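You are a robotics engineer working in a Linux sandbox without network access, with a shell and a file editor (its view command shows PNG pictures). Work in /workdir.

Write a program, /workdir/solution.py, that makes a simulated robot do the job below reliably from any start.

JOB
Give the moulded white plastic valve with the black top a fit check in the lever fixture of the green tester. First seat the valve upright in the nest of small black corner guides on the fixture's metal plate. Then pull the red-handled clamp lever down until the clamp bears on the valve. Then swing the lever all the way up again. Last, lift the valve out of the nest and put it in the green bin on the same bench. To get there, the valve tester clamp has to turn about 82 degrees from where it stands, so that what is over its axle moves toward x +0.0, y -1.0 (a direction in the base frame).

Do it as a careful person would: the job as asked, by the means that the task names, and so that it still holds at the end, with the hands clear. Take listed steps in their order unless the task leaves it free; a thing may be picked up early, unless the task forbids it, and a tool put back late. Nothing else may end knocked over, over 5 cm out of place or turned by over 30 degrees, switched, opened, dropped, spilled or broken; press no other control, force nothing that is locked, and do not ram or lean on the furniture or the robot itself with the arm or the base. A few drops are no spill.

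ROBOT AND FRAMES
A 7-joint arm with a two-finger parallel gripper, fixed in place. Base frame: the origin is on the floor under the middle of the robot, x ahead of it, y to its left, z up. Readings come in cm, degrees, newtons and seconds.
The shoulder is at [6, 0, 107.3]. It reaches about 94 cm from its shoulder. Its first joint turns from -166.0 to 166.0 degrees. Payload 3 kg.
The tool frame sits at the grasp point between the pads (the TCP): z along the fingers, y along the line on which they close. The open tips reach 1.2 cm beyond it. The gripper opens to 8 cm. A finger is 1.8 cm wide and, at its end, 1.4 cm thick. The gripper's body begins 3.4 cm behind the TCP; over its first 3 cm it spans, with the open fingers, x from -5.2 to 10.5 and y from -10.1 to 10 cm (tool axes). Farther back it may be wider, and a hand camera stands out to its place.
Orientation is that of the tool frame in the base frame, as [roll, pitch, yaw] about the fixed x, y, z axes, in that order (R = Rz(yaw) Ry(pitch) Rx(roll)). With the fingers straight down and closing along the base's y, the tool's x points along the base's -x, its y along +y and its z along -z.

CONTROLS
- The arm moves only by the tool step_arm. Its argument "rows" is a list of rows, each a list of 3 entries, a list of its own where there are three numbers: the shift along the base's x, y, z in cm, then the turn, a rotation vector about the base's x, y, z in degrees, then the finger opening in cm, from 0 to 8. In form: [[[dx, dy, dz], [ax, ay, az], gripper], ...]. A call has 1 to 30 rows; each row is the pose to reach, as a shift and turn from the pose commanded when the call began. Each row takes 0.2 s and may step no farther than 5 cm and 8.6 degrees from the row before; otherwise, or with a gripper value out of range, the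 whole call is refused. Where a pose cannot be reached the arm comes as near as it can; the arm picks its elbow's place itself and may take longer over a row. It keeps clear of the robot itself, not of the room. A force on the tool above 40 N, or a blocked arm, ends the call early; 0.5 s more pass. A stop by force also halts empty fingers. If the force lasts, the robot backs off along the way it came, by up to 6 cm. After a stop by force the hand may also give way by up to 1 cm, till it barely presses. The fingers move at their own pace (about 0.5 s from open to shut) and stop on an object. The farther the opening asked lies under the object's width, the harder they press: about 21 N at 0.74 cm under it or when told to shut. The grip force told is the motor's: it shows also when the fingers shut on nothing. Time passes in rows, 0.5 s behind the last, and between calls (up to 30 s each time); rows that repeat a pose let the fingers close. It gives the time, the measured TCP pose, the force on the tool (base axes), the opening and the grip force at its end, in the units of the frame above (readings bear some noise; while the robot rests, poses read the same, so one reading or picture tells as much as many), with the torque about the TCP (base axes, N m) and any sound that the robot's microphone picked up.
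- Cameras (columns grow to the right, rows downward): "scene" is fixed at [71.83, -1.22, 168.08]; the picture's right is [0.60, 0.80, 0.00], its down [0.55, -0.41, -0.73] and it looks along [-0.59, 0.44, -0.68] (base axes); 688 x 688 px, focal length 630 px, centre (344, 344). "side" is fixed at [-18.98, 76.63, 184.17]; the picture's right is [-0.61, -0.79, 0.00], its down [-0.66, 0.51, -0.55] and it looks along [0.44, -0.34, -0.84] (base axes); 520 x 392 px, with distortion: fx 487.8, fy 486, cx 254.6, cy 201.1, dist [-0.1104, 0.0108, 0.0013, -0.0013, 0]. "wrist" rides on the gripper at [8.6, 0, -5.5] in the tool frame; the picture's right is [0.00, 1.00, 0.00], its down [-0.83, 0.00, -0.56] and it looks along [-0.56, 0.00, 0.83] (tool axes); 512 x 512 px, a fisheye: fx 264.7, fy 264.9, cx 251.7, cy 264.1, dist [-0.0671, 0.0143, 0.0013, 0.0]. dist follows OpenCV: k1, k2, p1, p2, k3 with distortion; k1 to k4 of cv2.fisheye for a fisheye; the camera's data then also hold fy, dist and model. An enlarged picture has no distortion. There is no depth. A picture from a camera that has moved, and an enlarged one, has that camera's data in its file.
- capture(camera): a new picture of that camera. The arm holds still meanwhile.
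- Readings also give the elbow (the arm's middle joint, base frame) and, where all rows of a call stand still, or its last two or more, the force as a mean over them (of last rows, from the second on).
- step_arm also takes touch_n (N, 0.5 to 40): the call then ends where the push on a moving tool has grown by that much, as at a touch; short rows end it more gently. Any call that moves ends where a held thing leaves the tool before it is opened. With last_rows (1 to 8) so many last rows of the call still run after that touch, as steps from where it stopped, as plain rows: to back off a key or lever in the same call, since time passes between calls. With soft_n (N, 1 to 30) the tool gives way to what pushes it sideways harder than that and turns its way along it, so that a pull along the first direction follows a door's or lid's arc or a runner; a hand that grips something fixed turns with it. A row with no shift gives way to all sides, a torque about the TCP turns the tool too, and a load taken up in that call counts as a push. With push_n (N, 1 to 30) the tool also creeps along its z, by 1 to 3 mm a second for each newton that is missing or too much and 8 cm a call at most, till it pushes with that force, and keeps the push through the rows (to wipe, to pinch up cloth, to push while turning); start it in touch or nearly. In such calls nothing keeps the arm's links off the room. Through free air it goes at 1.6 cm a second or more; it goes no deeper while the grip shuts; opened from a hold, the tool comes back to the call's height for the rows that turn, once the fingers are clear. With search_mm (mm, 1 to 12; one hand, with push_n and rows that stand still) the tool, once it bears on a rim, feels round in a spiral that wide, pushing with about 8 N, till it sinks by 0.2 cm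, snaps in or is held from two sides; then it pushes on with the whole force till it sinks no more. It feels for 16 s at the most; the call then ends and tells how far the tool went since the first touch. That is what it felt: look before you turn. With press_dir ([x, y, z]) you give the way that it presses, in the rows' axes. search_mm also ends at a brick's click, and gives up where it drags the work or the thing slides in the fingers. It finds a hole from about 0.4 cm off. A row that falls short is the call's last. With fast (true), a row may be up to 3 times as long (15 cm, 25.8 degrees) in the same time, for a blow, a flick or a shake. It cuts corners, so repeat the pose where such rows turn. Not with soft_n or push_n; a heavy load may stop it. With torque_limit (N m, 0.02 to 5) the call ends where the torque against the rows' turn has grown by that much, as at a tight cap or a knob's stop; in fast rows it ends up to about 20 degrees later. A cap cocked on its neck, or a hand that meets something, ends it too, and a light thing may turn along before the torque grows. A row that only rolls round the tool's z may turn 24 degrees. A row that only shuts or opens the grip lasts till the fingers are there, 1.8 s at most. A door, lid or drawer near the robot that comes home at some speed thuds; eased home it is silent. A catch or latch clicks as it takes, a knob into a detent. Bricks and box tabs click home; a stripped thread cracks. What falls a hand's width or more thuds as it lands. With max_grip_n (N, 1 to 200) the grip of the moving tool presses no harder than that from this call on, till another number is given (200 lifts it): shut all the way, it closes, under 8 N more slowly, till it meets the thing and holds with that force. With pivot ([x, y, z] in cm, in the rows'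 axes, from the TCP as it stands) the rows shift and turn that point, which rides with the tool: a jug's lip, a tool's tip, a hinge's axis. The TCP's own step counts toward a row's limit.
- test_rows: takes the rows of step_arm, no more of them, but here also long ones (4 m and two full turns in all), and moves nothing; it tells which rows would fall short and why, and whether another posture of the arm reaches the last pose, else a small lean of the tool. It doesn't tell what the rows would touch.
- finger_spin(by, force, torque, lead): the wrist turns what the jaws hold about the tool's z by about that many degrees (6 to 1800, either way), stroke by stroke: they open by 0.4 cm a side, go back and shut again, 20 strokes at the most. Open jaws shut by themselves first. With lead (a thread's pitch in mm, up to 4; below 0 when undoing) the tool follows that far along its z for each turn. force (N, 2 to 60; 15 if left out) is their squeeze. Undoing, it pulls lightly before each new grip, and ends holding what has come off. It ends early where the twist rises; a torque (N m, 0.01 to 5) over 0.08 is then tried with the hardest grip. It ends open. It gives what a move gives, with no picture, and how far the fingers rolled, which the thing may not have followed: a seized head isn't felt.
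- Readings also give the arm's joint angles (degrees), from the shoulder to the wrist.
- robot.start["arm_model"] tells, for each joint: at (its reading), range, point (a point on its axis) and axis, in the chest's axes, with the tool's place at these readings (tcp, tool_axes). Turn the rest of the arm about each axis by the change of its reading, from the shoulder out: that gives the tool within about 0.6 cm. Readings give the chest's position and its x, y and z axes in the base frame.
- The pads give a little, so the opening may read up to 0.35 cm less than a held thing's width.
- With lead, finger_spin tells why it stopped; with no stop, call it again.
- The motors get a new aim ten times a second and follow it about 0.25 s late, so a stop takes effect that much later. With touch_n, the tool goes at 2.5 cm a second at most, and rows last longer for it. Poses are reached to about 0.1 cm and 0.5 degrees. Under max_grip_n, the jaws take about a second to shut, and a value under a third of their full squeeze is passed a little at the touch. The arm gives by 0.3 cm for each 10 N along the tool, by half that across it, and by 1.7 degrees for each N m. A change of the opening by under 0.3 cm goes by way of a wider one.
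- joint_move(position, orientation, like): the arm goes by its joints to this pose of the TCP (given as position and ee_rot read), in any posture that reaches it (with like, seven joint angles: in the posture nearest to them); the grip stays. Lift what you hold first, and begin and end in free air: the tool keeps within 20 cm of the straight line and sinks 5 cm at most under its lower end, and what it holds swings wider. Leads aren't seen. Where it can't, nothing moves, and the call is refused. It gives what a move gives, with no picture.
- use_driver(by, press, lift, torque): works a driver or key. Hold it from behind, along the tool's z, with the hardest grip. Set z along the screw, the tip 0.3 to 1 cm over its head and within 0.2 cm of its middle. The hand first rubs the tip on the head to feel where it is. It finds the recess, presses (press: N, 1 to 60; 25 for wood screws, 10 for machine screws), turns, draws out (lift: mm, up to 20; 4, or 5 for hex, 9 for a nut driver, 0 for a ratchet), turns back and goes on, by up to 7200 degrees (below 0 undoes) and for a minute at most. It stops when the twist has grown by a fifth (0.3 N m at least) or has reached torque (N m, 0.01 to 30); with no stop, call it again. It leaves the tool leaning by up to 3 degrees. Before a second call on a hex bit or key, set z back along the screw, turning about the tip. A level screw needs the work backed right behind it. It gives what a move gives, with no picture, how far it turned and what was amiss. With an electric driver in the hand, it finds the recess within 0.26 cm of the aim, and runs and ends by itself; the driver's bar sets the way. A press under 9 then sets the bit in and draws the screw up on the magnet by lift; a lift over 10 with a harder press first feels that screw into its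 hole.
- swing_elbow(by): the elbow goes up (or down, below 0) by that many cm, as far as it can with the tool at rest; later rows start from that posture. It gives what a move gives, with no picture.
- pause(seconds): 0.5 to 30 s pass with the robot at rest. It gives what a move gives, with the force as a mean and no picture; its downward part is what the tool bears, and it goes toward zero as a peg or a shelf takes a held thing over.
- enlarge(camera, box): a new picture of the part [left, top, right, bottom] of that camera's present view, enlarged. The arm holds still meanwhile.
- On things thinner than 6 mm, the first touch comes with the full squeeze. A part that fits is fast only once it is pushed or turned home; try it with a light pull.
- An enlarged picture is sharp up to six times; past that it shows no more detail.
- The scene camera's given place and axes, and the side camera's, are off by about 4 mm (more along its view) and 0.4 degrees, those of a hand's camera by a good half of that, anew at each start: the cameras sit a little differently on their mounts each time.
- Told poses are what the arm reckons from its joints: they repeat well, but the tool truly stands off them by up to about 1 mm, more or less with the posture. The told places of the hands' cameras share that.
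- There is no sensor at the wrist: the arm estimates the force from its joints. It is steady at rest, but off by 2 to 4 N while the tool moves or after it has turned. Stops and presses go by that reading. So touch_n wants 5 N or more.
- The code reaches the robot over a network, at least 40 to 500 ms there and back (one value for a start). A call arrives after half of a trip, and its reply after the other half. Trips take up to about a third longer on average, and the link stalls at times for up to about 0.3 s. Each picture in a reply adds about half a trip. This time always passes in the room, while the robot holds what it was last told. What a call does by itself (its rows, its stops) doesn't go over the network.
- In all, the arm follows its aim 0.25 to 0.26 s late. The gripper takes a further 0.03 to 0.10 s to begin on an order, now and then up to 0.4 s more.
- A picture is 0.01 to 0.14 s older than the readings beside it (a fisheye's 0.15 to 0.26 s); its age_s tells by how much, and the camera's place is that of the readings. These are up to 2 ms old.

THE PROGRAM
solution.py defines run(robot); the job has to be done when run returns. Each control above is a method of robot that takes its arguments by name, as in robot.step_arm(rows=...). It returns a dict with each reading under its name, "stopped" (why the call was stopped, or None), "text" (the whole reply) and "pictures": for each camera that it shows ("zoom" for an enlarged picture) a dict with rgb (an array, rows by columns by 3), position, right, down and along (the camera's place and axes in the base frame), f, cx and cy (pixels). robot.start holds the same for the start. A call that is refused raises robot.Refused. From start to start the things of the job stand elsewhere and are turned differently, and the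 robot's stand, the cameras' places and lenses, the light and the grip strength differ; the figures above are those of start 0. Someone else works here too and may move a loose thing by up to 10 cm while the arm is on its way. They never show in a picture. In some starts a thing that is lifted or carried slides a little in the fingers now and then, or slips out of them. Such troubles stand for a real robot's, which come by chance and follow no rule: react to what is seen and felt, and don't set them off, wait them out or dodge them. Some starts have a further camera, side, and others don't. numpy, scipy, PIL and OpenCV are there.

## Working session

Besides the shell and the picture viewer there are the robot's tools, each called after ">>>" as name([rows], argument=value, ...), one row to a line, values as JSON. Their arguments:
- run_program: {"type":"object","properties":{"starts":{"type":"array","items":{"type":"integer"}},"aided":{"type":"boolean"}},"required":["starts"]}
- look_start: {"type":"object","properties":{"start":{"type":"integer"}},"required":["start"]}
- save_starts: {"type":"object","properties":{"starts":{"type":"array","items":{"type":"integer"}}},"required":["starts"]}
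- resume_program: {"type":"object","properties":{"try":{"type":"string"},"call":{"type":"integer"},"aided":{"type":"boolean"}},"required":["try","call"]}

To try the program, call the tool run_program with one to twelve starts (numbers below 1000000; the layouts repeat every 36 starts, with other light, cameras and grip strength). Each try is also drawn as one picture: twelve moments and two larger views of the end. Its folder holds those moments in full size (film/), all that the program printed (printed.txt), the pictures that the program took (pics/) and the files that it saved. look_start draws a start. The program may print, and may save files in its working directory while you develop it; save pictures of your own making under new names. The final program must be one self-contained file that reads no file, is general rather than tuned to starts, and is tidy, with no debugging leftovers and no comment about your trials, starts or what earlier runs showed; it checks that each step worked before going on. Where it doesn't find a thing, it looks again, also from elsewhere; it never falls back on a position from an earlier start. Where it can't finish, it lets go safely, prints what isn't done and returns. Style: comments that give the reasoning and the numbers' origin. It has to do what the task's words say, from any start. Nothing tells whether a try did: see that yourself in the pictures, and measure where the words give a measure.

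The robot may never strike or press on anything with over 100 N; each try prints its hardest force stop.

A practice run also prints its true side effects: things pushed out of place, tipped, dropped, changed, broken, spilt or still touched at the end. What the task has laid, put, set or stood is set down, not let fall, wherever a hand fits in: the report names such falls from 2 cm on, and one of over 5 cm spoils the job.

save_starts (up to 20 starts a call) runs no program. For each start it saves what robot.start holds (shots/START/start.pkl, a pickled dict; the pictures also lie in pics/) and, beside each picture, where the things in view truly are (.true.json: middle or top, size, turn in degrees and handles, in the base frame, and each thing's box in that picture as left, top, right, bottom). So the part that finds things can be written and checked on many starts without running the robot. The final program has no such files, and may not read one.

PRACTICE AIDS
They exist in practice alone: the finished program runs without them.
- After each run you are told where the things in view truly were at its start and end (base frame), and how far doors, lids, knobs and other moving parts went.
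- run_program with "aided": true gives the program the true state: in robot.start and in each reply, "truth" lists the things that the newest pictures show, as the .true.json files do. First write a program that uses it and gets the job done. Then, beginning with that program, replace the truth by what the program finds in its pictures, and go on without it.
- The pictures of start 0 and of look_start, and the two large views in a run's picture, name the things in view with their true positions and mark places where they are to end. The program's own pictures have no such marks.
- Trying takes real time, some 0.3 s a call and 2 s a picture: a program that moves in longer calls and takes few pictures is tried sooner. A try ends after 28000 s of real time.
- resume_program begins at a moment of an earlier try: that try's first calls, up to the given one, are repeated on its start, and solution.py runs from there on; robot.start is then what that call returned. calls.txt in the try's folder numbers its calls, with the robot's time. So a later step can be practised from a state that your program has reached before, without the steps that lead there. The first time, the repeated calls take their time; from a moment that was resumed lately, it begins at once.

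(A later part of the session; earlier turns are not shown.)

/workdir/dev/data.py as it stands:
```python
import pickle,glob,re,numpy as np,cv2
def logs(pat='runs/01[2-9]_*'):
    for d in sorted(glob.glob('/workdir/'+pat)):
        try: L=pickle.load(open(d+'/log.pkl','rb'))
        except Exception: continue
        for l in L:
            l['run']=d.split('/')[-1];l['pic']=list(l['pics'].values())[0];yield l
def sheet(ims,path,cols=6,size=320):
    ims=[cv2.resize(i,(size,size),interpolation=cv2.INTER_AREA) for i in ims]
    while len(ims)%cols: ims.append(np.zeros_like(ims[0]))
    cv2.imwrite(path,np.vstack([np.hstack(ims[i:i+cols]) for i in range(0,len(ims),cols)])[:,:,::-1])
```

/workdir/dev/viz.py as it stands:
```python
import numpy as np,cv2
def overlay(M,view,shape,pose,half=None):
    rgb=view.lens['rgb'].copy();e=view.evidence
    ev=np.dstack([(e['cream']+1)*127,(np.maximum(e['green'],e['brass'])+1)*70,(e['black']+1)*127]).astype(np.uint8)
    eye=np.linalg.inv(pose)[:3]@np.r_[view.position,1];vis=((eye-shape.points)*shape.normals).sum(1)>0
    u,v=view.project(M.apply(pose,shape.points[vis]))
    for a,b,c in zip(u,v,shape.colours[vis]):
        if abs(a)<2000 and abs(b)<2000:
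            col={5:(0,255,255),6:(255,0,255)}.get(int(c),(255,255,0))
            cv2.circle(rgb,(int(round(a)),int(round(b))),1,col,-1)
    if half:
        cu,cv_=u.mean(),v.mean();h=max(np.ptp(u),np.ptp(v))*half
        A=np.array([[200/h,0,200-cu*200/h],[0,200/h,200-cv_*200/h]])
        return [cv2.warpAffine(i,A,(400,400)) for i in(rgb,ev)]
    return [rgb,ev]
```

>>> run_program(starts=[14,1,27,31,32,34,35,36,37,38,39,40], aided=true)

```text
start 14: the program ran to its end; ended at 214 s after 115 calls; force stops 0; side effects: none; picture: runs/024_start14/film.png
truly, at the start (base frame, cm): solenoid valve middle [17.3, 29.1, 88.3], turned 15.0 degrees; valve tester nest top [20.0, 63.0, 87.0], turned 0.0 degrees; valve tester clamp middle [20.0, 69.5, 106.8], turned to 85.0 degrees (shut -3.0, open 85.0); parts bin middle [56.3, 43.6, 88.0], turned 57.0 degrees
truly, at the end (base frame, cm): solenoid valve middle [56.1, 43.7, 88.6], turned -42.0 degrees; valve tester nest top [20.0, 63.0, 87.0], turned 0.0 degrees; valve tester clamp middle [20.0, 69.5, 106.8], turned to 85.0 degrees (shut -3.0, open 85.0); parts bin middle [56.3, 43.6, 88.0], turned 57.0 degrees; valve tester start button middle [52.3, 55.4, 95.0], slid to -0.0 (shut 0.0, open 0.4); valve tester air dial middle [44.5, 54.9, 95.0], turned to 0.0 degrees (shut 0.0, open 120.0); valve tester power switch middle [36.7, 54.9, 95.0], turned to 90.0 degrees (shut 0.0, open 90.0)
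truly, parts that move: valve tester clamp turns from -3 (shut) to 85 (open) degrees: 85 at the start, -0.7 to 85 on the way, 85 at the end; valve tester power switch turns from 0 (shut) to 90 (open) degrees: 90 at the start, 90 to 90 on the way, 90 at the end; valve tester air dial turns from 0 (shut) to 120 (open) degrees: 0 at the start, 0 to 0 on the way, 0 at the end; valve tester left sealing cup slides from 0 (shut) to 26 (open) mm: -0 at the start, -0 to -0 on the way, -0 at the end; valve tester start button slides from 0 (shut) to 4 (open) mm: -0 at the start, -0 to -0 on the way, -0 at the end; valve tester right sealing cup slides from 0 (shut) to 26 (open) mm: -0 at the start, -0 to -0 on the way, -0 at the end; valve bench top drawer slides from 0 (shut) to 382 (open) mm: 0 at the start, 0 to 0 on the way, 0 at the end; valve bench middle drawer slides from 0 (shut) to 382 (open) mm: 0 at the start, 0 to 0 on the way, 0 at the end
   23 grasp ('side -0 lean -48 at [0.  0.  1.5]', 37, 'skew', 0) 2
   32 valve [0.16, 0.16, 0.33] [ -7.5 -37.    2.4] yaw 168 tilt 40 err [-11.5  -8.3] -29
   32 pick False 6.00 [ 99.   6. -15. 133. -15.  87. -16.] 0.00
   40 valve [-0.62, -0.62, -0.62, -0.33] None 
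   40 pick False 6.00 [ 87. -28. -38. 160.  14.  64. -33.] 0.00

start 1: the program ran to its end; ended at 204 s after 117 calls; force stops 0; side effects: none; picture: runs/024_start1/film.png
truly, at the start (base frame, cm): solenoid valve middle [24.0, 29.7, 88.3], turned 29.0 degrees; valve tester nest top [20.0, 63.0, 87.0], turned 0.0 degrees; valve tester clamp middle [20.0, 69.5, 106.8], turned to 85.0 degrees (shut -3.0, open 85.0); parts bin middle [68.7, 43.9, 88.0], turned -123.0 degrees
truly, at the end (base frame, cm): solenoid valve middle [68.9, 42.8, 88.6], turned -42.0 degrees; valve tester nest top [20.0, 63.0, 87.0], turned 0.0 degrees; valve tester clamp middle [20.0, 69.5, 106.8], turned to 85.0 degrees (shut -3.0, open 85.0); parts bin middle [68.7, 43.9, 88.0], turned -123.0 degrees; valve tester start button middle [52.3, 55.4, 95.0], slid to -0.0 (shut 0.0, open 0.4); valve tester air dial middle [44.5, 54.9, 95.0], turned to 0.0 degrees (shut 0.0, open 120.0); valve tester power switch middle [36.7, 54.9, 95.0], turned to 90.0 degrees (shut 0.0, open 90.0); hose cuff middle [17.7, 38.0, 87.7], turned 90.0 degrees
truly, parts that move: valve tester clamp turns from -3 (shut) to 85 (open) degrees: 85 at the start, -0.7 to 85 on the way, 85 at the end; valve tester power switch turns from 0 (shut) to 90 (open) degrees: 90 at the start, 90 to 90 on the way, 90 at the end; valve tester air dial turns from 0 (shut) to 120 (open) degrees: 0 at the start, 0 to 0 on the way, 0 at the end; valve tester right sealing cup slides from 0 (shut) to 26 (open) mm: -0 at the start, -0 to -0 on the way, -0 at the end; valve tester start button slides from 0 (shut) to 4 (open) mm: -0 at the start, -0 to -0 on the way, -0 at the end; valve tester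 left sealing cup slides from 0 (shut) to 26 (open) mm: -0 at the start, -0 to -0 on the way, -0 at the end; valve bench top drawer slides from 0 (shut) to 382 (open) mm: 0 at the start, 0 to 0 on the way, 0 at the end; valve bench middle drawer slides from 0 (shut) to 382 (open) mm: 0 at the start, 0 to 0 on the way, 0 at the end
   29 pick False 5.99 [ 88. -40. -44. 168. -22.  40. -52.] 3.29

start 27: the program ran to its end; ended at 205 s after 107 calls; force stops 0; side effects: none; picture: runs/024_start27/film.png
truly, at the start (base frame, cm): solenoid valve middle [45.5, 6.6, 88.3], turned 74.0 degrees; valve tester nest top [65.8, 30.4, 87.0], turned -45.0 degrees; valve tester clamp middle [70.3, 35.0, 106.8], turned to 85.0 degrees (shut -3.0, open 85.0); parts bin middle [78.6, -16.8, 88.0], turned 140.0 degrees
truly, at the end (base frame, cm): solenoid valve middle [78.2, -16.4, 88.6], turned 59.0 degrees; valve tester nest top [65.8, 30.4, 87.0], turned -45.0 degrees; valve tester clamp middle [70.3, 35.0, 106.8], turned to 85.0 degrees (shut -3.0, open 85.0); parts bin middle [78.6, -16.8, 88.0], turned 140.0 degrees; valve tester start button middle [83.2, 2.2, 95.0], slid to -0.0 (shut 0.0, open 0.4); valve tester air dial middle [77.4, 7.3, 95.0], turned to 0.0 degrees (shut 0.0, open 120.0); valve tester power switch middle [71.8, 12.9, 95.0], turned to 90.0 degrees (shut 0.0, open 90.0); valve tester right sealing cup middle [70.7, 25.5, 88.7], slid to -0.0 (shut 0.0, open 2.6)
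truly, parts that move: valve tester clamp turns from -3 (shut) to 85 (open) degrees: 85 at the start, -0.7 to 85 on the way, 85 at the end; valve tester power switch turns from 0 (shut) to 90 (open) degrees: 90 at the start, 90 to 90 on the way, 90 at the end; valve tester air dial turns from 0 (shut) to 120 (open) degrees: 0 at the start, 0 to 0 on the way, 0 at the end; valve tester right sealing cup slides from 0 (shut) to 26 (open) mm: -0 at the start, -0 to -0 on the way, -0 at the end; valve tester start button slides from 0 (shut) to 4 (open) mm: -0 at the start, -0 to -0 on the way, -0 at the end; valve tester left sealing cup slides from 0 (shut) to 26 (open) mm: -0 at the start, -0 to -0 on the way, -0 at the end; valve bench top drawer slides from 0 (shut) to 382 (open) mm: 0 at the start, 0 to 0 on the way, 0 at the end; valve bench middle drawer slides from 0 (shut) to 382 (open) mm: 0 at the start, 0 to 0 on the way, 0 at the end
   29 pick False 6.00 [ -2. -25.  16. 165.  -1.  27.  31.] 0.68
  143 grasp ('side 180 lean 28 at [0.  0.  1.5]', 20, 'skew', 0) 54

start 31: the program ran to its end; ended at 230 s after 111 calls; force stops 0; side effects: none; picture: runs/024_start31/film.png
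truly, at the start (base frame, cm): solenoid valve middle [4.0, 47.3, 88.3], turned -25.0 degrees; valve tester nest top [20.0, 68.0, 87.0], turned 0.0 degrees; valve tester clamp middle [20.0, 74.5, 106.8], turned to 85.0 degrees (shut -3.0, open 85.0); parts bin middle [67.3, 52.0, 88.0], turned 150.0 degrees
truly, at the end (base frame, cm): solenoid valve middle [67.1, 52.2, 88.6], turned -90.0 degrees; valve tester nest top [20.0, 68.0, 87.0], turned 0.0 degrees; valve tester clamp middle [20.0, 74.5, 106.8], turned to 85.0 degrees (shut -3.0, open 85.0); parts bin middle [67.3, 52.0, 88.0], turned 150.0 degrees; valve tester start button middle [52.3, 60.4, 95.0], slid to -0.0 (shut 0.0, open 0.4); valve tester air dial middle [44.5, 59.9, 95.0], turned to 0.0 degrees (shut 0.0, open 120.0); valve tester power switch middle [36.7, 59.9, 95.0], turned to 90.0 degrees (shut 0.0, open 90.0)
truly, parts that move: valve tester clamp turns from -3 (shut) to 85 (open) degrees: 85 at the start, -0.7 to 85 on the way, 85 at the end; valve tester power switch turns from 0 (shut) to 90 (open) degrees: 90 at the start, 90 to 90 on the way, 90 at the end; valve tester left sealing cup slides from 0 (shut) to 26 (open) mm: -0 at the start, -0 to -0 on the way, -0 at the end; valve tester right sealing cup slides from 0 (shut) to 26 (open) mm: -0 at the start, -0 to -0 on the way, -0 at the end; valve tester air dial turns from 0 (shut) to 120 (open) degrees: 0 at the start, 0 to 0 on the way, 0 at the end; valve tester start button slides from 0 (shut) to 4 (open) mm: -0 at the start, -0 to -0 on the way, -0 at the end; valve bench top drawer slides from 0 (shut) to 382 (open) mm: 0 at the start, 0 to 0 on the way, 0 at the end; solder station heat knob turns from 0 (shut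) to 270 (open) degrees: 0 at the start, 0 to 0 on the way, 0 at the end

start 32: the program ran to its end; ended at 185 s after 101 calls; force stops 0; side effects: none; picture: runs/024_start32/film.png
truly, at the start (base frame, cm): solenoid valve middle [13.0, 31.2, 88.3], turned 165.0 degrees; valve tester nest top [20.0, 63.0, 87.0], turned 0.0 degrees; valve tester clamp middle [20.0, 69.5, 106.8], turned to 85.0 degrees (shut -3.0, open 85.0); parts bin middle [37.5, 38.1, 88.0], turned 4.0 degrees
truly, at the end (base frame, cm): solenoid valve middle [37.2, 38.0, 88.6], turned -57.0 degrees; valve tester nest top [20.0, 63.0, 87.0], turned 0.0 degrees; valve tester clamp middle [20.0, 69.5, 106.8], turned to 85.0 degrees (shut -3.0, open 85.0); parts bin middle [37.5, 38.1, 88.0], turned 4.0 degrees; valve tester power switch middle [36.7, 54.9, 95.0], turned to 90.0 degrees (shut 0.0, open 90.0); valve tester air dial middle [44.5, 54.9, 95.0], turned to 0.0 degrees (shut 0.0, open 120.0); hose cuff middle [14.4, 38.0, 87.7], turned 90.0 degrees; valve tester start button middle [52.3, 55.4, 95.0], slid to -0.0 (shut 0.0, open 0.4); valve tester right sealing cup middle [27.0, 63.0, 88.7], slid to -0.0 (shut 0.0, open 2.6); valve tester left sealing cup middle [13.0, 63.0, 88.7], slid to -0.0 (shut 0.0, open 2.6)
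truly, parts that move: valve tester clamp turns from -3 (shut) to 85 (open) degrees: 85 at the start, -0.7 to 85 on the way, 85 at the end; valve tester power switch turns from 0 (shut) to 90 (open) degrees: 90 at the start, 90 to 90 on the way, 90 at the end; valve tester air dial turns from 0 (shut) to 120 (open) degrees: 0 at the start, 0 to 0 on the way, 0 at the end; valve tester start button slides from 0 (shut) to 4 (open) mm: -0 at the start, -0 to -0 on the way, -0 at the end; valve tester right sealing cup slides from 0 (shut) to 26 (open) mm: -0 at the start, -0 to -0 on the way, -0 at the end; valve tester left sealing cup slides from 0 (shut) to 26 (open) mm: -0 at the start, -0 to -0 on the way, -0 at the end; valve bench top drawer slides from 0 (shut) to 382 (open) mm: 0 at the start, 0 to 0 on the way, 0 at the end; valve bench middle drawer slides from 0 (shut) to 382 (open) mm: 0 at the start, 0 to 0 on the way, 0 at the end

start 34: the program ran to its end; ended at 209 s after 106 calls; force stops 0; side effects: none; picture: runs/024_start34/film.png
truly, at the start (base frame, cm): solenoid valve middle [15.3, 41.2, 88.3], turned 56.0 degrees; valve tester nest top [15.0, 63.0, 87.0], turned 0.0 degrees; valve tester clamp middle [15.0, 69.5, 106.8], turned to 85.0 degrees (shut -3.0, open 85.0); parts bin middle [54.8, 46.1, 88.0], turned 172.0 degrees
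truly, at the end (base frame, cm): solenoid valve middle [54.7, 46.0, 88.6], turned -8.0 degrees; valve tester nest top [15.0, 63.0, 87.0], turned 0.0 degrees; valve tester clamp middle [15.0, 69.5, 106.8], turned to 85.0 degrees (shut -3.0, open 85.0); parts bin middle [54.8, 46.1, 88.0], turned 172.0 degrees; valve tester start button middle [47.3, 55.4, 95.0], slid to -0.0 (shut 0.0, open 0.4); valve tester air dial middle [39.5, 54.9, 95.0], turned to 0.0 degrees (shut 0.0, open 120.0); valve tester power switch middle [31.7, 54.9, 95.0], turned to 90.0 degrees (shut 0.0, open 90.0); valve tester right sealing cup middle [22.0, 63.0, 88.7], slid to -0.0 (shut 0.0, open 2.6)
truly, parts that move: valve tester clamp turns from -3 (shut) to 85 (open) degrees: 85 at the start, -0.7 to 85 on the way, 85 at the end; valve tester power switch turns from 0 (shut) to 90 (open) degrees: 90 at the start, 90 to 90 on the way, 90 at the end; valve tester air dial turns from 0 (shut) to 120 (open) degrees: 0 at the start, 0 to 0 on the way, 0 at the end; valve tester right sealing cup slides from 0 (shut) to 26 (open) mm: -0 at the start, -0 to -0 on the way, -0 at the end; valve tester start button slides from 0 (shut) to 4 (open) mm: -0 at the start, -0 to -0 on the way, -0 at the end; valve tester left sealing cup slides from 0 (shut) to 26 (open) mm: -0 at the start, -0 to -0 on the way, -0 at the end; valve bench top drawer slides from 0 (shut) to 382 (open) mm: 0 at the start, 0 to 0 on the way, 0 at the end; valve bench middle drawer slides from 0 (shut) to 382 (open) mm: 0 at the start, 0 to 0 on the way, 0 at the end
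   34 pick False 6.01 [ 82. -15.  -9. 153.  17.  39. -87.] 0.00

start 35: the program ran to its end; ended at 261 s after 116 calls; force stops 0; side effects: none; picture: runs/024_start35/film.png
truly, at the start (base frame, cm): solenoid valve middle [10.8, 29.6, 88.3], turned 161.0 degrees; valve tester nest top [15.0, 63.0, 87.0], turned 0.0 degrees; valve tester clamp middle [15.0, 69.5, 106.8], turned to 85.0 degrees (shut -3.0, open 85.0); parts bin middle [51.5, 35.4, 88.0], turned 111.0 degrees; valve tester power switch middle [31.7, 54.9, 95.0], turned to 90.0 degrees (shut 0.0, open 90.0); valve tester air dial middle [39.5, 54.9, 95.0], turned to 0.0 degrees (shut 0.0, open 120.0); valve tester start button middle [47.3, 55.4, 95.0], slid to -0.0 (shut 0.0, open 0.4)
truly, at the end (base frame, cm): solenoid valve middle [51.6, 35.6, 88.6], turned -69.0 degrees; valve tester nest top [15.0, 63.0, 87.0], turned 0.0 degrees; valve tester clamp middle [15.0, 69.5, 106.8], turned to 85.0 degrees (shut -3.0, open 85.0); parts bin middle [51.5, 35.4, 88.0], turned 111.0 degrees; valve tester start button middle [47.3, 55.4, 95.0], slid to -0.0 (shut 0.0, open 0.4); valve tester air dial middle [39.5, 54.9, 95.0], turned to 0.0 degrees (shut 0.0, open 120.0); valve tester power switch middle [31.7, 54.9, 95.0], turned to 90.0 degrees (shut 0.0, open 90.0); valve tester right sealing cup middle [22.0, 63.0, 88.7], slid to -0.0 (shut 0.0, open 2.6)
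truly, parts that move: valve tester clamp turns from -3 (shut) to 85 (open) degrees: 85 at the start, -0.7 to 85 on the way, 85 at the end; valve tester power switch turns from 0 (shut) to 90 (open) degrees: 90 at the start, 90 to 90 on the way, 90 at the end; valve tester air dial turns from 0 (shut) to 120 (open) degrees: 0 at the start, 0 to 0 on the way, 0 at the end; valve tester start button slides from 0 (shut) to 4 (open) mm: -0 at the start, -0 to -0 on the way, -0 at the end; valve tester right sealing cup slides from 0 (shut) to 26 (open) mm: -0 at the start, -0 to -0 on the way, -0 at the end; valve tester left sealing cup slides from 0 (shut) to 26 (open) mm: -0 at the start, -0 to -0 on the way, -0 at the end; valve bench top drawer slides from 0 (shut) to 382 (open) mm: 0 at the start, 0 to 0 on the way, 0 at the end; valve bench middle drawer slides from 0 (shut) to 382 (open) mm: 0 at the start, 0 to 0 on the way, 0 at the end
  206 STOP stopped in row 10: the held thing left the tool; the command [31.4 34.  94.7]
  206 carry False 0.00 [ 16.5 -29.3   7.7] ya [-0.1  0.6  0.4]
  206 carry False 0.00 [ 16.5 -29.3   7.7] ya [-0.1  0.6  0.4]
  206 carry False 0.00 [ 16.5 -29.3   7.7] ya [-0.1  0.6  0.4]

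start 36: the program ran to its end; ended at 200 s after 102 calls; force stops 0; side effects: none; picture: runs/024_start36/film.png
truly, at the start (base frame, cm): solenoid valve middle [19.6, 35.3, 88.3], turned -67.0 degrees; valve tester nest top [20.0, 68.0, 87.0], turned 0.0 degrees; valve tester clamp middle [20.0, 74.5, 106.8], turned to 85.0 degrees (shut -3.0, open 85.0); parts bin middle [44.5, 46.1, 88.0], turned -47.0 degrees
truly, at the end (base frame, cm): solenoid valve middle [44.8, 45.9, 88.6], turned -47.0 degrees; valve tester nest top [20.0, 68.0, 87.0], turned 0.0 degrees; valve tester clamp middle [20.0, 74.5, 106.8], turned to 85.0 degrees (shut -3.0, open 85.0); parts bin middle [44.5, 46.1, 88.0], turned -47.0 degrees; valve tester start button middle [52.3, 60.4, 95.0], slid to -0.0 (shut 0.0, open 0.4); valve tester air dial middle [44.5, 59.9, 95.0], turned to 0.0 degrees (shut 0.0, open 120.0); valve tester power switch middle [36.7, 59.9, 95.0], turned to 90.0 degrees (shut 0.0, open 90.0); valve tester right sealing cup middle [27.0, 68.0, 88.7], slid to -0.0 (shut 0.0, open 2.6)
truly, parts that move: valve tester clamp turns from -3 (shut) to 85 (open) degrees: 85 at the start, -0.7 to 85 on the way, 85 at the end; valve tester power switch turns from 0 (shut) to 90 (open) degrees: 90 at the start, 90 to 90 on the way, 90 at the end; valve tester air dial turns from 0 (shut) to 120 (open) degrees: 0 at the start, 0 to 0 on the way, 0 at the end; valve tester start button slides from 0 (shut) to 4 (open) mm: -0 at the start, -0 to -0 on the way, -0 at the end; valve tester right sealing cup slides from 0 (shut) to 26 (open) mm: -0 at the start, -0 to -0 on the way, -0 at the end; valve tester left sealing cup slides from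 0 (shut) to 26 (open) mm: -0 at the start, -0 to -0 on the way, -0 at the end; valve bench top drawer slides from 0 (shut) to 382 (open) mm: 0 at the start, 0 to 0 on the way, 0 at the end; valve bench middle drawer slides from 0 (shut) to 382 (open) mm: 0 at the start, 0 to 0 on the way, 0 at the end

start 37: the program ran to its end; ended at 231 s after 113 calls; force stops 0; side effects: none; picture: runs/024_start37/film.png
truly, at the start (base frame, cm): solenoid valve middle [24.0, 29.7, 88.3], turned 29.0 degrees; valve tester nest top [20.0, 63.0, 87.0], turned 0.0 degrees; valve tester clamp middle [20.0, 69.5, 106.8], turned to 85.0 degrees (shut -3.0, open 85.0); parts bin middle [68.7, 43.9, 88.0], turned -123.0 degrees; valve tester air dial middle [44.5, 54.9, 95.0], turned to 0.0 degrees (shut 0.0, open 120.0); valve tester power switch middle [36.7, 54.9, 95.0], turned to 90.0 degrees (shut 0.0, open 90.0); valve tester start button middle [52.3, 55.4, 95.0], slid to -0.0 (shut 0.0, open 0.4)
truly, at the end (base frame, cm): solenoid valve middle [68.1, 44.0, 88.6], turned -40.0 degrees; valve tester nest top [20.0, 63.0, 87.0], turned 0.0 degrees; valve tester clamp middle [20.0, 69.5, 106.8], turned to 85.0 degrees (shut -3.0, open 85.0); parts bin middle [68.7, 43.9, 88.0], turned -123.0 degrees; valve tester start button middle [52.3, 55.4, 95.0], slid to -0.0 (shut 0.0, open 0.4); valve tester air dial middle [44.5, 54.9, 95.0], turned to 0.0 degrees (shut 0.0, open 120.0); valve tester power switch middle [36.7, 54.9, 95.0], turned to 90.0 degrees (shut 0.0, open 90.0); hose cuff middle [17.7, 38.0, 87.7], turned 90.0 degrees; valve tester right sealing cup middle [27.0, 63.0, 88.7], slid to -0.0 (shut 0.0, open 2.6)
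truly, parts that move: valve tester clamp turns from -3 (shut) to 85 (open) degrees: 85 at the start, -0.7 to 85 on the way, 85 at the end; valve tester air dial turns from 0 (shut) to 120 (open) degrees: 0 at the start, 0 to 0 on the way, 0 at the end; valve tester power switch turns from 0 (shut) to 90 (open) degrees: 90 at the start, 90 to 90 on the way, 90 at the end; valve tester start button slides from 0 (shut) to 4 (open) mm: -0 at the start, -0 to -0 on the way, -0 at the end; valve tester right sealing cup slides from 0 (shut) to 26 (open) mm: -0 at the start, -0 to -0 on the way, -0 at the end; valve tester left sealing cup slides from 0 (shut) to 26 (open) mm: -0 at the start, -0 to -0 on the way, -0 at the end; valve bench top drawer slides from 0 (shut) to 382 (open) mm: 0 at the start, 0 to 0 on the way, 0 at the end; valve bench middle drawer slides from 0 (shut) to 382 (open) mm: 0 at the start, 0 to 0 on the way, 0 at the end
   33 pick False 6.01 [ 62. -31. -10. 167.  12.  38. -76.] 2.53
  122 SHORT [ 77.  -2.  -1. 138.  15.  23. -27.]  [-0.   0.4  0.7]

start 38: the program ran to its end; ended at 175 s after 94 calls; force stops 0; side effects: none; picture: runs/024_start38/film.png
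truly, at the start (base frame, cm): solenoid valve middle [43.4, 21.1, 88.3], turned -126.0 degrees; valve tester nest top [58.7, 37.5, 87.0], turned -45.0 degrees; valve tester clamp middle [63.3, 42.0, 106.8], turned to 85.0 degrees (shut -3.0, open 85.0); parts bin middle [49.8, 9.2, 88.0], turned 150.0 degrees; hose cuff middle [28.6, 27.2, 87.7], turned 45.0 degrees
truly, at the end (base frame, cm): solenoid valve middle [49.5, 9.4, 88.6], turned -91.0 degrees; valve tester nest top [58.7, 37.5, 87.0], turned -45.0 degrees; valve tester clamp middle [63.3, 42.0, 106.8], turned to 85.0 degrees (shut -3.0, open 85.0); parts bin middle [49.8, 9.2, 88.0], turned 150.0 degrees; valve tester power switch middle [64.8, 19.9, 95.0], turned to 90.0 degrees (shut 0.0, open 90.0); valve tester air dial middle [70.3, 14.4, 95.0], turned to 0.0 degrees (shut 0.0, open 120.0); valve tester start button middle [76.2, 9.2, 95.0], slid to -0.0 (shut 0.0, open 0.4); valve tester right sealing cup middle [63.6, 32.5, 88.7], slid to -0.0 (shut 0.0, open 2.6); hose cuff middle [28.6, 27.2, 87.7], turned 45.0 degrees; valve tester left sealing cup middle [53.8, 42.4, 88.7], slid to -0.0 (shut 0.0, open 2.6)
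truly, parts that move: valve tester clamp turns from -3 (shut) to 85 (open) degrees: 85 at the start, -0.7 to 85 on the way, 85 at the end; valve tester power switch turns from 0 (shut) to 90 (open) degrees: 90 at the start, 90 to 90 on the way, 90 at the end; valve tester air dial turns from 0 (shut) to 120 (open) degrees: 0 at the start, 0 to 0 on the way, 0 at the end; valve tester right sealing cup slides from 0 (shut) to 26 (open) mm: -0 at the start, -0 to -0 on the way, -0 at the end; valve tester start button slides from 0 (shut) to 4 (open) mm: -0 at the start, -0 to -0 on the way, -0 at the end; valve tester left sealing cup slides from 0 (shut) to 26 (open) mm: -0 at the start, -0 to -0 on the way, -0 at the end
   34 pick False 5.98 [ 21. -14.  14. 152. -17.  38.  84.] 0.00

start 39: the program crashed; ended at 152 s after 79 calls; force stops 0; side effects: none; picture: runs/024_start39/film.png
truly, at the start (base frame, cm): solenoid valve middle [7.4, 29.6, 88.3], turned 97.0 degrees; valve tester nest top [15.0, 63.0, 87.0], turned 0.0 degrees; valve tester clamp middle [15.0, 69.5, 106.8], turned to 85.0 degrees (shut -3.0, open 85.0); parts bin middle [56.9, 42.7, 88.0], turned -75.0 degrees
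truly, at the end (base frame, cm): solenoid valve middle [14.1, 55.1, 90.3], turned -1.0 degrees; valve tester nest top [15.0, 63.0, 87.0], turned 0.0 degrees; valve tester clamp middle [15.0, 69.5, 106.8], turned to 85.0 degrees (shut -3.0, open 85.0); parts bin middle [56.9, 42.7, 88.0], turned -75.0 degrees; valve tester left sealing cup middle [8.0, 63.0, 88.7], slid to -0.0 (shut 0.0, open 2.6); valve tester right sealing cup middle [22.0, 63.0, 88.7], slid to -0.0 (shut 0.0, open 2.6); valve tester power switch middle [31.7, 54.9, 95.0], turned to 90.0 degrees (shut 0.0, open 90.0); valve tester air dial middle [39.5, 54.9, 95.0], turned to 0.0 degrees (shut 0.0, open 120.0); hose cuff middle [5.9, 38.0, 87.7], turned 90.0 degrees; valve tester start button middle [47.3, 55.4, 95.0], slid to -0.0 (shut 0.0, open 0.4); valve bench top drawer middle [26.0, 47.3, 67.3], slid to 0.0 (shut 0.0, open 38.2)
truly, parts that move: valve tester clamp turns from -3 (shut) to 85 (open) degrees: 85 at the start, -0.7 to 85 on the way, 85 at the end; valve tester power switch turns from 0 (shut) to 90 (open) degrees: 90 at the start, 90 to 90 on the way, 90 at the end; valve tester air dial turns from 0 (shut) to 120 (open) degrees: 0 at the start, 0 to 0 on the way, 0 at the end; valve tester start button slides from 0 (shut) to 4 (open) mm: -0 at the start, -0 to -0 on the way, -0 at the end; valve tester right sealing cup slides from 0 (shut) to 26 (open) mm: -0 at the start, -0 to -0 on the way, -0 at the end; valve tester left sealing cup slides from 0 (shut) to 26 (open) mm: -0 at the start, -0 to -0 on the way, -0 at the end; valve bench top drawer slides from 0 (shut) to 382 (open) mm: 0 at the start, 0 to 0 on the way, 0 at the end; valve bench middle drawer slides from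 0 (shut) to 382 (open) mm: 0 at the start, 0 to 0 on the way, 0 at the end
   23 grasp ('side -0 lean 28 at [0.  0.  1.5]', 100, 'skew', 0) 2
  152 valve [-0.22, 0.38, 0.38, 0.38] [13.  -0.1  2.7] yaw -11 tilt 120 err [13.8  7.6] -10
  152 pick False 6.00 [105.  13. -24. 120.  12.  35. -17.] 0.00
Traceback (most recent call last):
  File "solution.py", line 1141, in run
    try: _run(_Spy(robot))
         ~~~~^^^^^^^^^^^^^
  File "solution.py", line 1052, in run
    job.store_valve()
    ~~~~~~~~~~~~~~~^^
  File "solution.py", line 1041, in store_valve
    self.bring(self.bin_places, self.binned)
    ~~~~~~~~~~^^^^^^^^^^^^^^^^^^^^^^^^^^^^^^
  File "solution.py", line 924, in bring
    plan = self.choose_grasp(goal())
                             ~~~~^^
  File "solution.py", line 804, in free_places
    costs = np.min([cost + effort(maps, places @ grasp) for cost, grasp in grasps], axis=0)
ValueError: zero-size array to reduction operation minimum which has no identity

start 40: the program ran to its end; ended at 176 s after 97 calls; force stops 0; side effects: none; picture: runs/024_start40/film.png
truly, at the start (base frame, cm): solenoid valve middle [33.2, 20.6, 88.3], turned -129.0 degrees; valve tester nest top [62.2, 26.9, 87.0], turned -45.0 degrees; valve tester clamp middle [66.8, 31.4, 106.8], turned to 85.0 degrees (shut -3.0, open 85.0); parts bin middle [49.6, 3.0, 88.0], turned -95.0 degrees; valve tester power switch middle [68.3, 9.3, 95.0], turned to 90.0 degrees (shut 0.0, open 90.0); valve tester air dial middle [73.8, 3.8, 95.0], turned to 0.0 degrees (shut 0.0, open 120.0); valve tester start button middle [79.7, -1.4, 95.0], slid to -0.0 (shut 0.0, open 0.4); hose cuff middle [38.6, 15.1, 87.7], turned 45.0 degrees; valve tester right sealing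 cup middle [67.2, 21.9, 88.7], slid to -0.0 (shut 0.0, open 2.6)
truly, at the end (base frame, cm): solenoid valve middle [49.2, 3.2, 88.6], turned -94.0 degrees; valve tester nest top [62.2, 26.9, 87.0], turned -45.0 degrees; valve tester clamp middle [66.8, 31.4, 106.8], turned to 85.0 degrees (shut -3.0, open 85.0); parts bin middle [49.6, 3.0, 88.0], turned -95.0 degrees; valve tester power switch middle [68.3, 9.3, 95.0], turned to 90.0 degrees (shut 0.0, open 90.0); valve tester air dial middle [73.8, 3.8, 95.0], turned to 0.0 degrees (shut 0.0, open 120.0); hose cuff middle [38.6, 15.1, 87.7], turned 45.0 degrees; valve tester start button middle [79.7, -1.4, 95.0], slid to -0.0 (shut 0.0, open 0.4); valve tester right sealing cup middle [67.2, 21.9, 88.7], slid to -0.0 (shut 0.0, open 2.6); valve tester left sealing cup middle [57.3, 31.8, 88.7], slid to -0.0 (shut 0.0, open 2.6)
truly, parts that move: valve tester clamp turns from -3 (shut) to 85 (open) degrees: 85 at the start, -0.7 to 85 on the way, 85 at the end; valve tester power switch turns from 0 (shut) to 90 (open) degrees: 90 at the start, 90 to 90 on the way, 90 at the end; valve tester air dial turns from 0 (shut) to 120 (open) degrees: 0 at the start, 0 to 0 on the way, 0 at the end; valve tester start button slides from 0 (shut) to 4 (open) mm: -0 at the start, -0 to -0 on the way, -0 at the end; valve tester right sealing cup slides from 0 (shut) to 26 (open) mm: -0 at the start, -0 to -0 on the way, -0 at the end; valve tester left sealing cup slides from 0 (shut) to 26 (open) mm: -0 at the start, -0 to -0 on the way, -0 at the end; valve bench top drawer slides from 0 (shut) to 382 (open) mm: 0 at the start, 0 to 0 on the way, 0 at the end; solder station heat knob turns from 0 (shut) to 270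 (open) degrees: 0 at the start, 0 to 0 on the way, 0 at the end
```

```bash
cd /workdir; grep -v "held\|  arc" runs/024_start39/trace.txt | cut -c1-170; echo; grep -v "held\|  arc" runs/024_start14/trace.txt | cut -c1-170 | head -30; echo;  grep -v "held" runs/024_start37/trace.txt | cut -c1-170 | sed -n 12,50p
```

```text
   11 joints [ 52. -23.  13. 124.   5.  78. -26.]
   11 nest [0.68] err [-0.1 -0.3] 0
   17 nest [0.66] err [-0.1 -0.2] 0
   23 joints [ 52. -22.  13. 123.   5.  78. -27.]
   23 loose [0.91, 0.91, 0.9, 0.9] bin [ 42.  -20.3  -2. ] yaw -75 tilt 0 err [ 0.1 -0. ] 1 cuff [ -8.9 -25. ] 
   23 valve [0.88, 0.88] [ -7.6 -33.2   1.3] yaw 97 tilt 0 err [ 0.1 -0.1] 0
   23 grasp ('side -0 lean 28 at [0.  0.  1.5]', 100, 'skew', 0) 2
   33 valve [0.92, 0.91] [ -7.6 -33.5   1.3] yaw 95 tilt 0 err [ 0.  -0.3] -1
   41 pick True 3.19 [  84.  -24.  -12.  167.   27.   52. -132.] 3.08
   64 carry True 3.19 [-0.   0.1  4.8] yaw - [ 0.3 -0.2  1.8]
   69 valve [0.86, 0.86] [-0.   0.2  3.3] yaw -2 tilt 0 err [-0.1 -0. ] -1
   69 seated True
   74 lever 85.00 85.00
  103 swing True -0.66 [-2.5 -3.5 10.8] 2.18 [103.   1. -21. 145.  16.  13. -24.]
  124 swing True 85.28 [  1.6  -1.2 -13.2] 2.18 [107.  11. -26. 106.  15.  35. -18.]
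  127 lever 85.31 85.00
  132 valve [0.86, 0.86] [-0.   0.1  3.3] yaw -0 tilt 0 err [-0.2 -0.1] -0
  132 seated True
  141 joints [ 86.  -3. -43. 109.  -2.  72. -47.]
  141 loose [0.92, 0.92, 0.77, 0.77] bin [ 41.8 -20.5  -2. ] yaw -75 tilt 0 err [-0.1 -0.2] 0 cuff [ -8.8 -24.9] 
  141 grasp ('side -0 lean 14 at [0.  0.  1.5]', 8, 'skew', 0) 54
  152 valve [-0.22, 0.38, 0.38, 0.38] [13.  -0.1  2.7] yaw -11 tilt 120 err [13.8  7.6] -10
  152 pick False 6.00 [105.  13. -24. 120.  12.  35. -17.] 0.00
  152 grasp False 54
  152 grasp False 204
  152 cpu 29.09

   11 joints [ 95. -19. -28. 119.  -9.  78. -19.]
   11 nest [0.66] err [-0.3  0.5] 0
   17 nest [0.6] err [-0.1  0.3] 0
   23 joints [ 93. -19. -27. 119.  -9.  78. -21.]
   23 loose [0.93, 0.93, 0.88, 0.88] bin [ 36.4 -19.5  -2. ] yaw 58 tilt 0 err [0.1 0.4] 1 cuff [-14.5 -28.7] 
   23 valve [0.87, 0.87] [ -3.1 -34.2   1.3] yaw 16 tilt 0 err [-0.3 -0.1] 1
   23   short row 4, 5, 6, 7 (row 4: the arm would meet the robot's body; short by 0.4 cm and 19.0 degrees; another posture 
   23 grasp ('side -0 lean -48 at [0.  0.  1.5]', 37, 'skew', 0) 2
   32 valve [0.16, 0.16, 0.33] [ -7.5 -37.    2.4] yaw 168 tilt 40 err [-11.5  -8.3] -29
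   32 pick False 6.00 [ 99.   6. -15. 133. -15.  87. -16.] 0.00
   32 grasp ('side 180 lean 14 at [0.  0.  1.5]', 4, 'skew', 0) 2
   40 valve [-0.62, -0.62, -0.62, -0.33] None 
   40 pick False 6.00 [ 87. -28. -38. 160.  14.  64. -33.] 0.00
   47 joints [ 88. -31. -11. 143.  -6.  68. -10.]
   47 loose [0.9, 0.9, 0.86, 0.86] bin [ 36.9 -19.6  -2. ] yaw 57 tilt 0 err [0.6 0.3] 0 cuff [-14.3 -28.6] 
   47 valve [0.9, 0.9, 0.9] [  4.1 -28.5   1.3] yaw 17 tilt 0 err [0.  0.2] -1
   47 grasp ('side -0 lean 14 at [0.  0.  1.5]', 45, 'skew', 0) 2
   55 valve [0.95, 0.96] [  3.9 -28.4   1.3] yaw 19 tilt 0 err [-0.2  0.3] 1
   64 pick True 3.20 [ 94. -20. -38. 163.  -3.  23. -50.] 0.00
   83 carry True 3.20 [-0.   0.   4.8] yaw - [-0.6 -1.   1.1]
   88 valve [0.87, 0.88] [-0.1  0.3  3.3] yaw -0 tilt 0 err [-0.1  0.5] 0
   88 seated True
   94 lever 85.00 85.00
  121 swing True 0.95 [-0.8  0.9 12.8] 2.19 [102.   3. -25. 141.  23.  16. -35.]
  142 swing True 85.35 [ 1.7 -4.3 -8.7] 2.19 [ 99.  13. -23. 103.  19.  37. -25.]
  145 lever 85.35 85.00
  150 valve [0.87, 0.88] [-0.1  0.3  3.3] yaw -0 tilt 0 err [-0.1  0.5] -0
  150 seated True
  159 joints [ 72.   7. -35. 100.   4.  74. -54.]
  159 loose [0.99, 0.99, 0.84, 0.84] bin [ 36.3 -19.6  -2. ] yaw 57 tilt 0 err [-0.   0.3] 0 cuff [-15.3 -28.6] 

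   48 pick True 3.17 [ 64. -16. -16. 160.  18.  32. -87.] 0.00
   76 carry True 3.17 [-0.   0.   4.8] yaw - [-0.9  0.8  0.7]
   82 valve [0.85, 0.85] [-0.1  0.2  3.3] yaw -1 tilt 0 err [-0.1  0.7] -1
   82 seated True
   89 lever 85.00 85.00
   97   arc 84.98 -18.00 [  0.2 -18.3   0. ] [ 4.4 -0.7  0.9] 2.18
  100   arc 66.96 -18.00 [  0.2 -18.2  -0. ] [ 3.1 -0.   0.7] 2.18
  104   arc 48.99 -18.00 [  0.1 -18.2   0. ] [2.  2.  0.9] 2.18
  107   arc 30.83 -18.00 [  0.1 -18.1   0. ] [4.4 3.3 3. ] 2.18
  110   arc 13.46 -10.46 [  0.1 -18.    0. ] [4.7 9.6 3.1] 2.18
  113   arc 3.34 -1.00 [  0.1 -17.9  -0. ] [4.6 7.4 0.7] 2.18
  114   arc 2.25 -1.00 [  0.1 -17.8   0. ] [ 3.6  5.7 -0.3] 2.18
  115   arc 1.99 -1.00 [  0.1 -17.8   0. ] [3.4 5.2 4.3] 2.18
  118 swing True 1.93 [ 2.2  3.4 10.1] 2.18 [ 78.   3.  -2. 140.  20.  16. -32.]
  118   arc 1.93 18.00 [  0.1 -17.8  -0. ] [ 2.2  3.4 10.1] 2.18
  122 SHORT [ 77.  -2.  -1. 138.  15.  23. -27.]  [-0.   0.4  0.7]
  122   arc 17.48 18.00 [  0.1 -18.   -0. ] [-0.4 -6.3 -4.5] 2.18
  125   arc 36.20 18.00 [  0.1 -18.2  -0. ] [ 0.9 -8.6 -1.1] 2.18
  128   arc 54.54 18.00 [  0.2 -18.3   0. ] [ 1.4 -6.2 -1.4] 2.18
  132   arc 72.71 9.29 [  0.2 -18.4   0. ] [ 3.  -4.3 -1.2] 2.18
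  134   arc 82.01 1.00 [  0.2 -18.4  -0. ] [ 3.4 -4.1 -2. ] 2.18
  135   arc 82.98 1.00 [  0.2 -18.3   0. ] [ 4.4 -4.  -1.2] 2.18
  136   arc 84.15 1.00 [  0.2 -18.4   0. ] [ 3.3 -3.7 -0.6] 2.18
  138   arc 85.06 1.00 [  0.2 -18.4   0. ] [ 2.2 -4.8 -1.5] 2.18
  141 swing True 85.21 [  0.8  -2.7 -10. ] 2.18 [ 81.  12.  -4. 103.  12.  36. -20.]
  144 lever 85.21 85.00
  150 valve [0.86, 0.87] [-0.1  0.2  3.3] yaw -2 tilt 0 err [-0.1  0.7] -2
  150 seated True
  160 joints [ 56.   6. -17. 100.   2.  75. -52.]
  160 loose [0.89, 0.89, 0.84, 0.84] bin [ 48.4 -19.2  -2. ] yaw -120 tilt 0 err [-0.4  0.6] 3 cuff [ -2.2 -25.2] 
  160 grasp ('side -0 lean 14 at [0.  0.  1.5]', 10, 'skew', 0) 54
  171 valve [0.84, 0.85] [-0.2  0.1  3.3] yaw -0 tilt 0 err [-0.1  0.6] 0
  180 pick True 3.17 [ 78.  19.  -1. 116.   6.  31. -18.] 0.00
  221 carry True 3.17 [ 48.5 -19.2   3.1] ya [ 0.4  1.3 -0.4]
  229 joints [ 54.   6. -15. 100.   2.  75. -52.]
  229 loose [0.75, 0.75, 0.85, 0.85] bin [ 48.6 -19.5  -2. ] yaw -125 tilt 0 err [-0.2  0.3] -2 cuff [ -2.2 -25.2] 
  229 valve [0.81, 0.85] [ 48.  -19.2   1.6] yaw -39 tilt 0 err [-0.2  0.5] 1
  229 binned True
  229 cpu 45.49
```

```bash
cd /workdir && cat dev/lg.py; grep -h " valve \[" runs/02[1-4]_*/trace.txt runs/019_*/trace.txt | python -c "
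import sys,re,ast
import numpy as np
rows=[]
for l in sys.stdin:
    m=re.search(r'valve (\[.*?\]) (.*)',l); q=ast.literal_eval(m.group(1)); e=re.search(r'err \[(.*?)\]',l)
    if e:
        err=np.hypot(*map(float,e.group(1).split())); rows.append((max(q[-2:]),err,l.strip()))
rows.sort()
for r in rows[:25]: print(r[2][:130])
print(len(rows))
"
```

```text
import sys,time,pickle,glob; sys.path.insert(0,'/workdir/dev')
import main as M
from main import *
from data import sheet
from viz import overlay
np.set_printoptions(precision=2,suppress=True,linewidth=200)
def P(t,dz=0,key='centre'): return shift(*t[key])@turn('z',t.get('yaw',0))@shift(z=dz)
def logs(*pats):
    for pat in pats:
      for d in sorted(glob.glob('/workdir/runs/'+pat)):
        try: L=pickle.load(open(d+'/log.pkl','rb'))
        except Exception: continue
        for l in L:
            if 'bench' not in l: break
            l['run']=d.split('/')[-1];l['cam'],l['pic']=list(l['pics'].items())[0]
            if l['bench']:
                l['B']=B=Bench(l['bench'][0]);B.bin,B.cuff=l['bench'][1:]
            yield l
def V(l): return View(l['pic'],l['B'].spots(((-18,55),(-36,6)),1),l['tint'] if l['cam'] in('wrist','zoom') else None)
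32 valve [0.16, 0.16, 0.33] [ -7.5 -37.    2.4] yaw 168 tilt 40 err [-11.5  -8.3] -29
21 valve [0.23, 0.34] [  4.5 -37.9   2.4] yaw 98 tilt 62 err [-4.1 -2.2] -76
152 valve [-0.22, 0.38, 0.38, 0.38] [13.  -0.1  2.7] yaw -11 tilt 120 err [13.8  7.6] -10
220 valve [0.4, 0.42] [ 30.6 -22.1   1.6] yaw 142 tilt 0 err [-0.3  0. ] -0
56 valve [0.49, 0.49] [  8.4 -35.8   1.3] yaw 169 tilt 0 err [-0.1  0.1] -0
175 valve [0.49, 0.49] [ 37.4 -23.5   1.6] yaw 130 tilt 0 err [0.7 0.3] 1
225 valve [0.43, 0.5] [ 48.9 -17.    1.6] yaw 89 tilt 0 err [0.1 0.1] -1
227 valve [0.51, 0.51] [ 48.4 -18.2   1.6] yaw 57 tilt 0 err [-0.7 -0.4] 0
64 valve [0.43, 0.51] [ 15.9 -31.4  -0.4] yaw -13 tilt 90 err [0.4 2.2] -1
220 valve [0.53, 0.58] [ 42.2 -20.3   1.6] yaw 166 tilt 0 err [0.3 0.1] 2
182 valve [0.5, 0.58] [ 31.3 -18.9   1.6] yaw -8 tilt 0 err [-0.3  0.4] 0
29 valve [0.58, 0.59] [  8.1 -32.5   1.3] yaw -148 tilt 0 err [-0.1 -0.1] -0
191 valve [0.6, 0.6] [ -3.  -34.3   1.3] yaw 15 tilt 0 err [-0.2 -0.1] 0
226 valve [0.61, 0.59] [ 10.1 -24.7  -0.4] yaw -21 tilt 90 err [-0.4 -0.5] 1 ttilt 90
207 valve [0.61, 0.62] [ 10.2 -24.1  -0.4] yaw 159 tilt 90 err [-0.3  0.1] 1 ttilt 90
42 valve [0.63, 0.63] [-11.8 -24.6   1.3] yaw -162 tilt 0 err [-0.1  0.1] 3
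196 valve [0.61, 0.63] [ 10.1 -24.7  -0.4] yaw -22 tilt 90 err [-0.4 -0.5] -1 ttilt 90
225 valve [0.61, 0.64] [ 35.  -30.8   1.6] yaw 147 tilt 0 err [ 0.2 -0.5] 1
206 valve [0.62, 0.64] [ 10.1 -24.7  -0.4] yaw -21 tilt 90 err [-0.4 -0.5] 1 ttilt 90
192 valve [0.63, 0.65] [ 10.1 -24.7  -0.4] yaw -21 tilt 90 err [-0.4 -0.5] 1 ttilt 90
77 valve [0.66, 0.66] [ -3.  -34.3   1.3] yaw 15 tilt 0 err [-0.2 -0.1] 1
175 valve [0.65, 0.66] [ 10.1 -24.7  -0.4] yaw -21 tilt 90 err [-0.4 -0.4] 1 ttilt 90
189 valve [0.67, 0.67] [ 20.4 -23.3   1.6] yaw 150 tilt 0 err [ 0.2 -0.1] 0
216 valve [0.67, 0.67] [ 10.1 -24.7  -0.4] yaw -21 tilt 90 err [-0.4 -0.4] 1 ttilt 90
211 valve [0.66, 0.67] [  9.9 -24.7  -0.4] yaw -23 tilt 90 err [-0.6 -0.5] -1 ttilt 90
279
```

```bash
cd /workdir && grep -ho "ttilt [0-9]*" runs/*/trace.txt runs/*/printed.txt | sort | uniq -c; grep -l "ttilt 1[0-9][0-9]" runs/*/trace.txt runs/*/printed.txt; cat dev/e18.py
```

```text
     32 ttilt 90
from lg import *
l=[l for l in logs('021_start27') if l['valve'] is not None][-1];B=l['B']
class A:
    pose=B.nest@AT_NEST
    def reaches(s,*w): return all(-120<twist(p)<210 for p in w)
j=Job.__new__(Job);j.arm=A();j.bench=B;j.barred=[]
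maps=B.maps()
print('upright on the plate: least |skew| with a grasp (# = valve does not fit, X = none)')
for y in np.arange(8,-10,-1.):
    row=''
    for x in np.arange(-10,10.1,1):
        v=B.nest@shift(x,y,FOOT)
        if HeightMap([(B.nest,b) for b in FIXED]).rise(v,VALVE_HULL)>.01: row+=' #';continue
        best=[s for s in(0,15,30) if np.isfinite(effort(maps,np.array([moved(v@g,0,(0,0,s*k)) for c,g in GRASPS for k in((1,-1) if s else(1,))]))).any()]
        row+=' X' if not best else ' '+{0:'.',15:'1',30:'3'}[best[0]]
    print('%3d'%y,row)
l=[l for l in logs('021_start1') if l['valve'] is not None][-1];j.bench=B=l['B'];j.arm.pose=l['tool'];j.valve=l['valve']
rest=RESTS[np.argmax(RESTS[:,2,:3]@j.valve[2,:3])]
for g in(j.bin_places,j.free_places,lambda:j.free_places(rest)):
    t=time.time();p=g();t1=time.time();r=j.choose_grasp(p);print(len(p),r and r[0][:3,2],t1-t,time.time()-t1)
```

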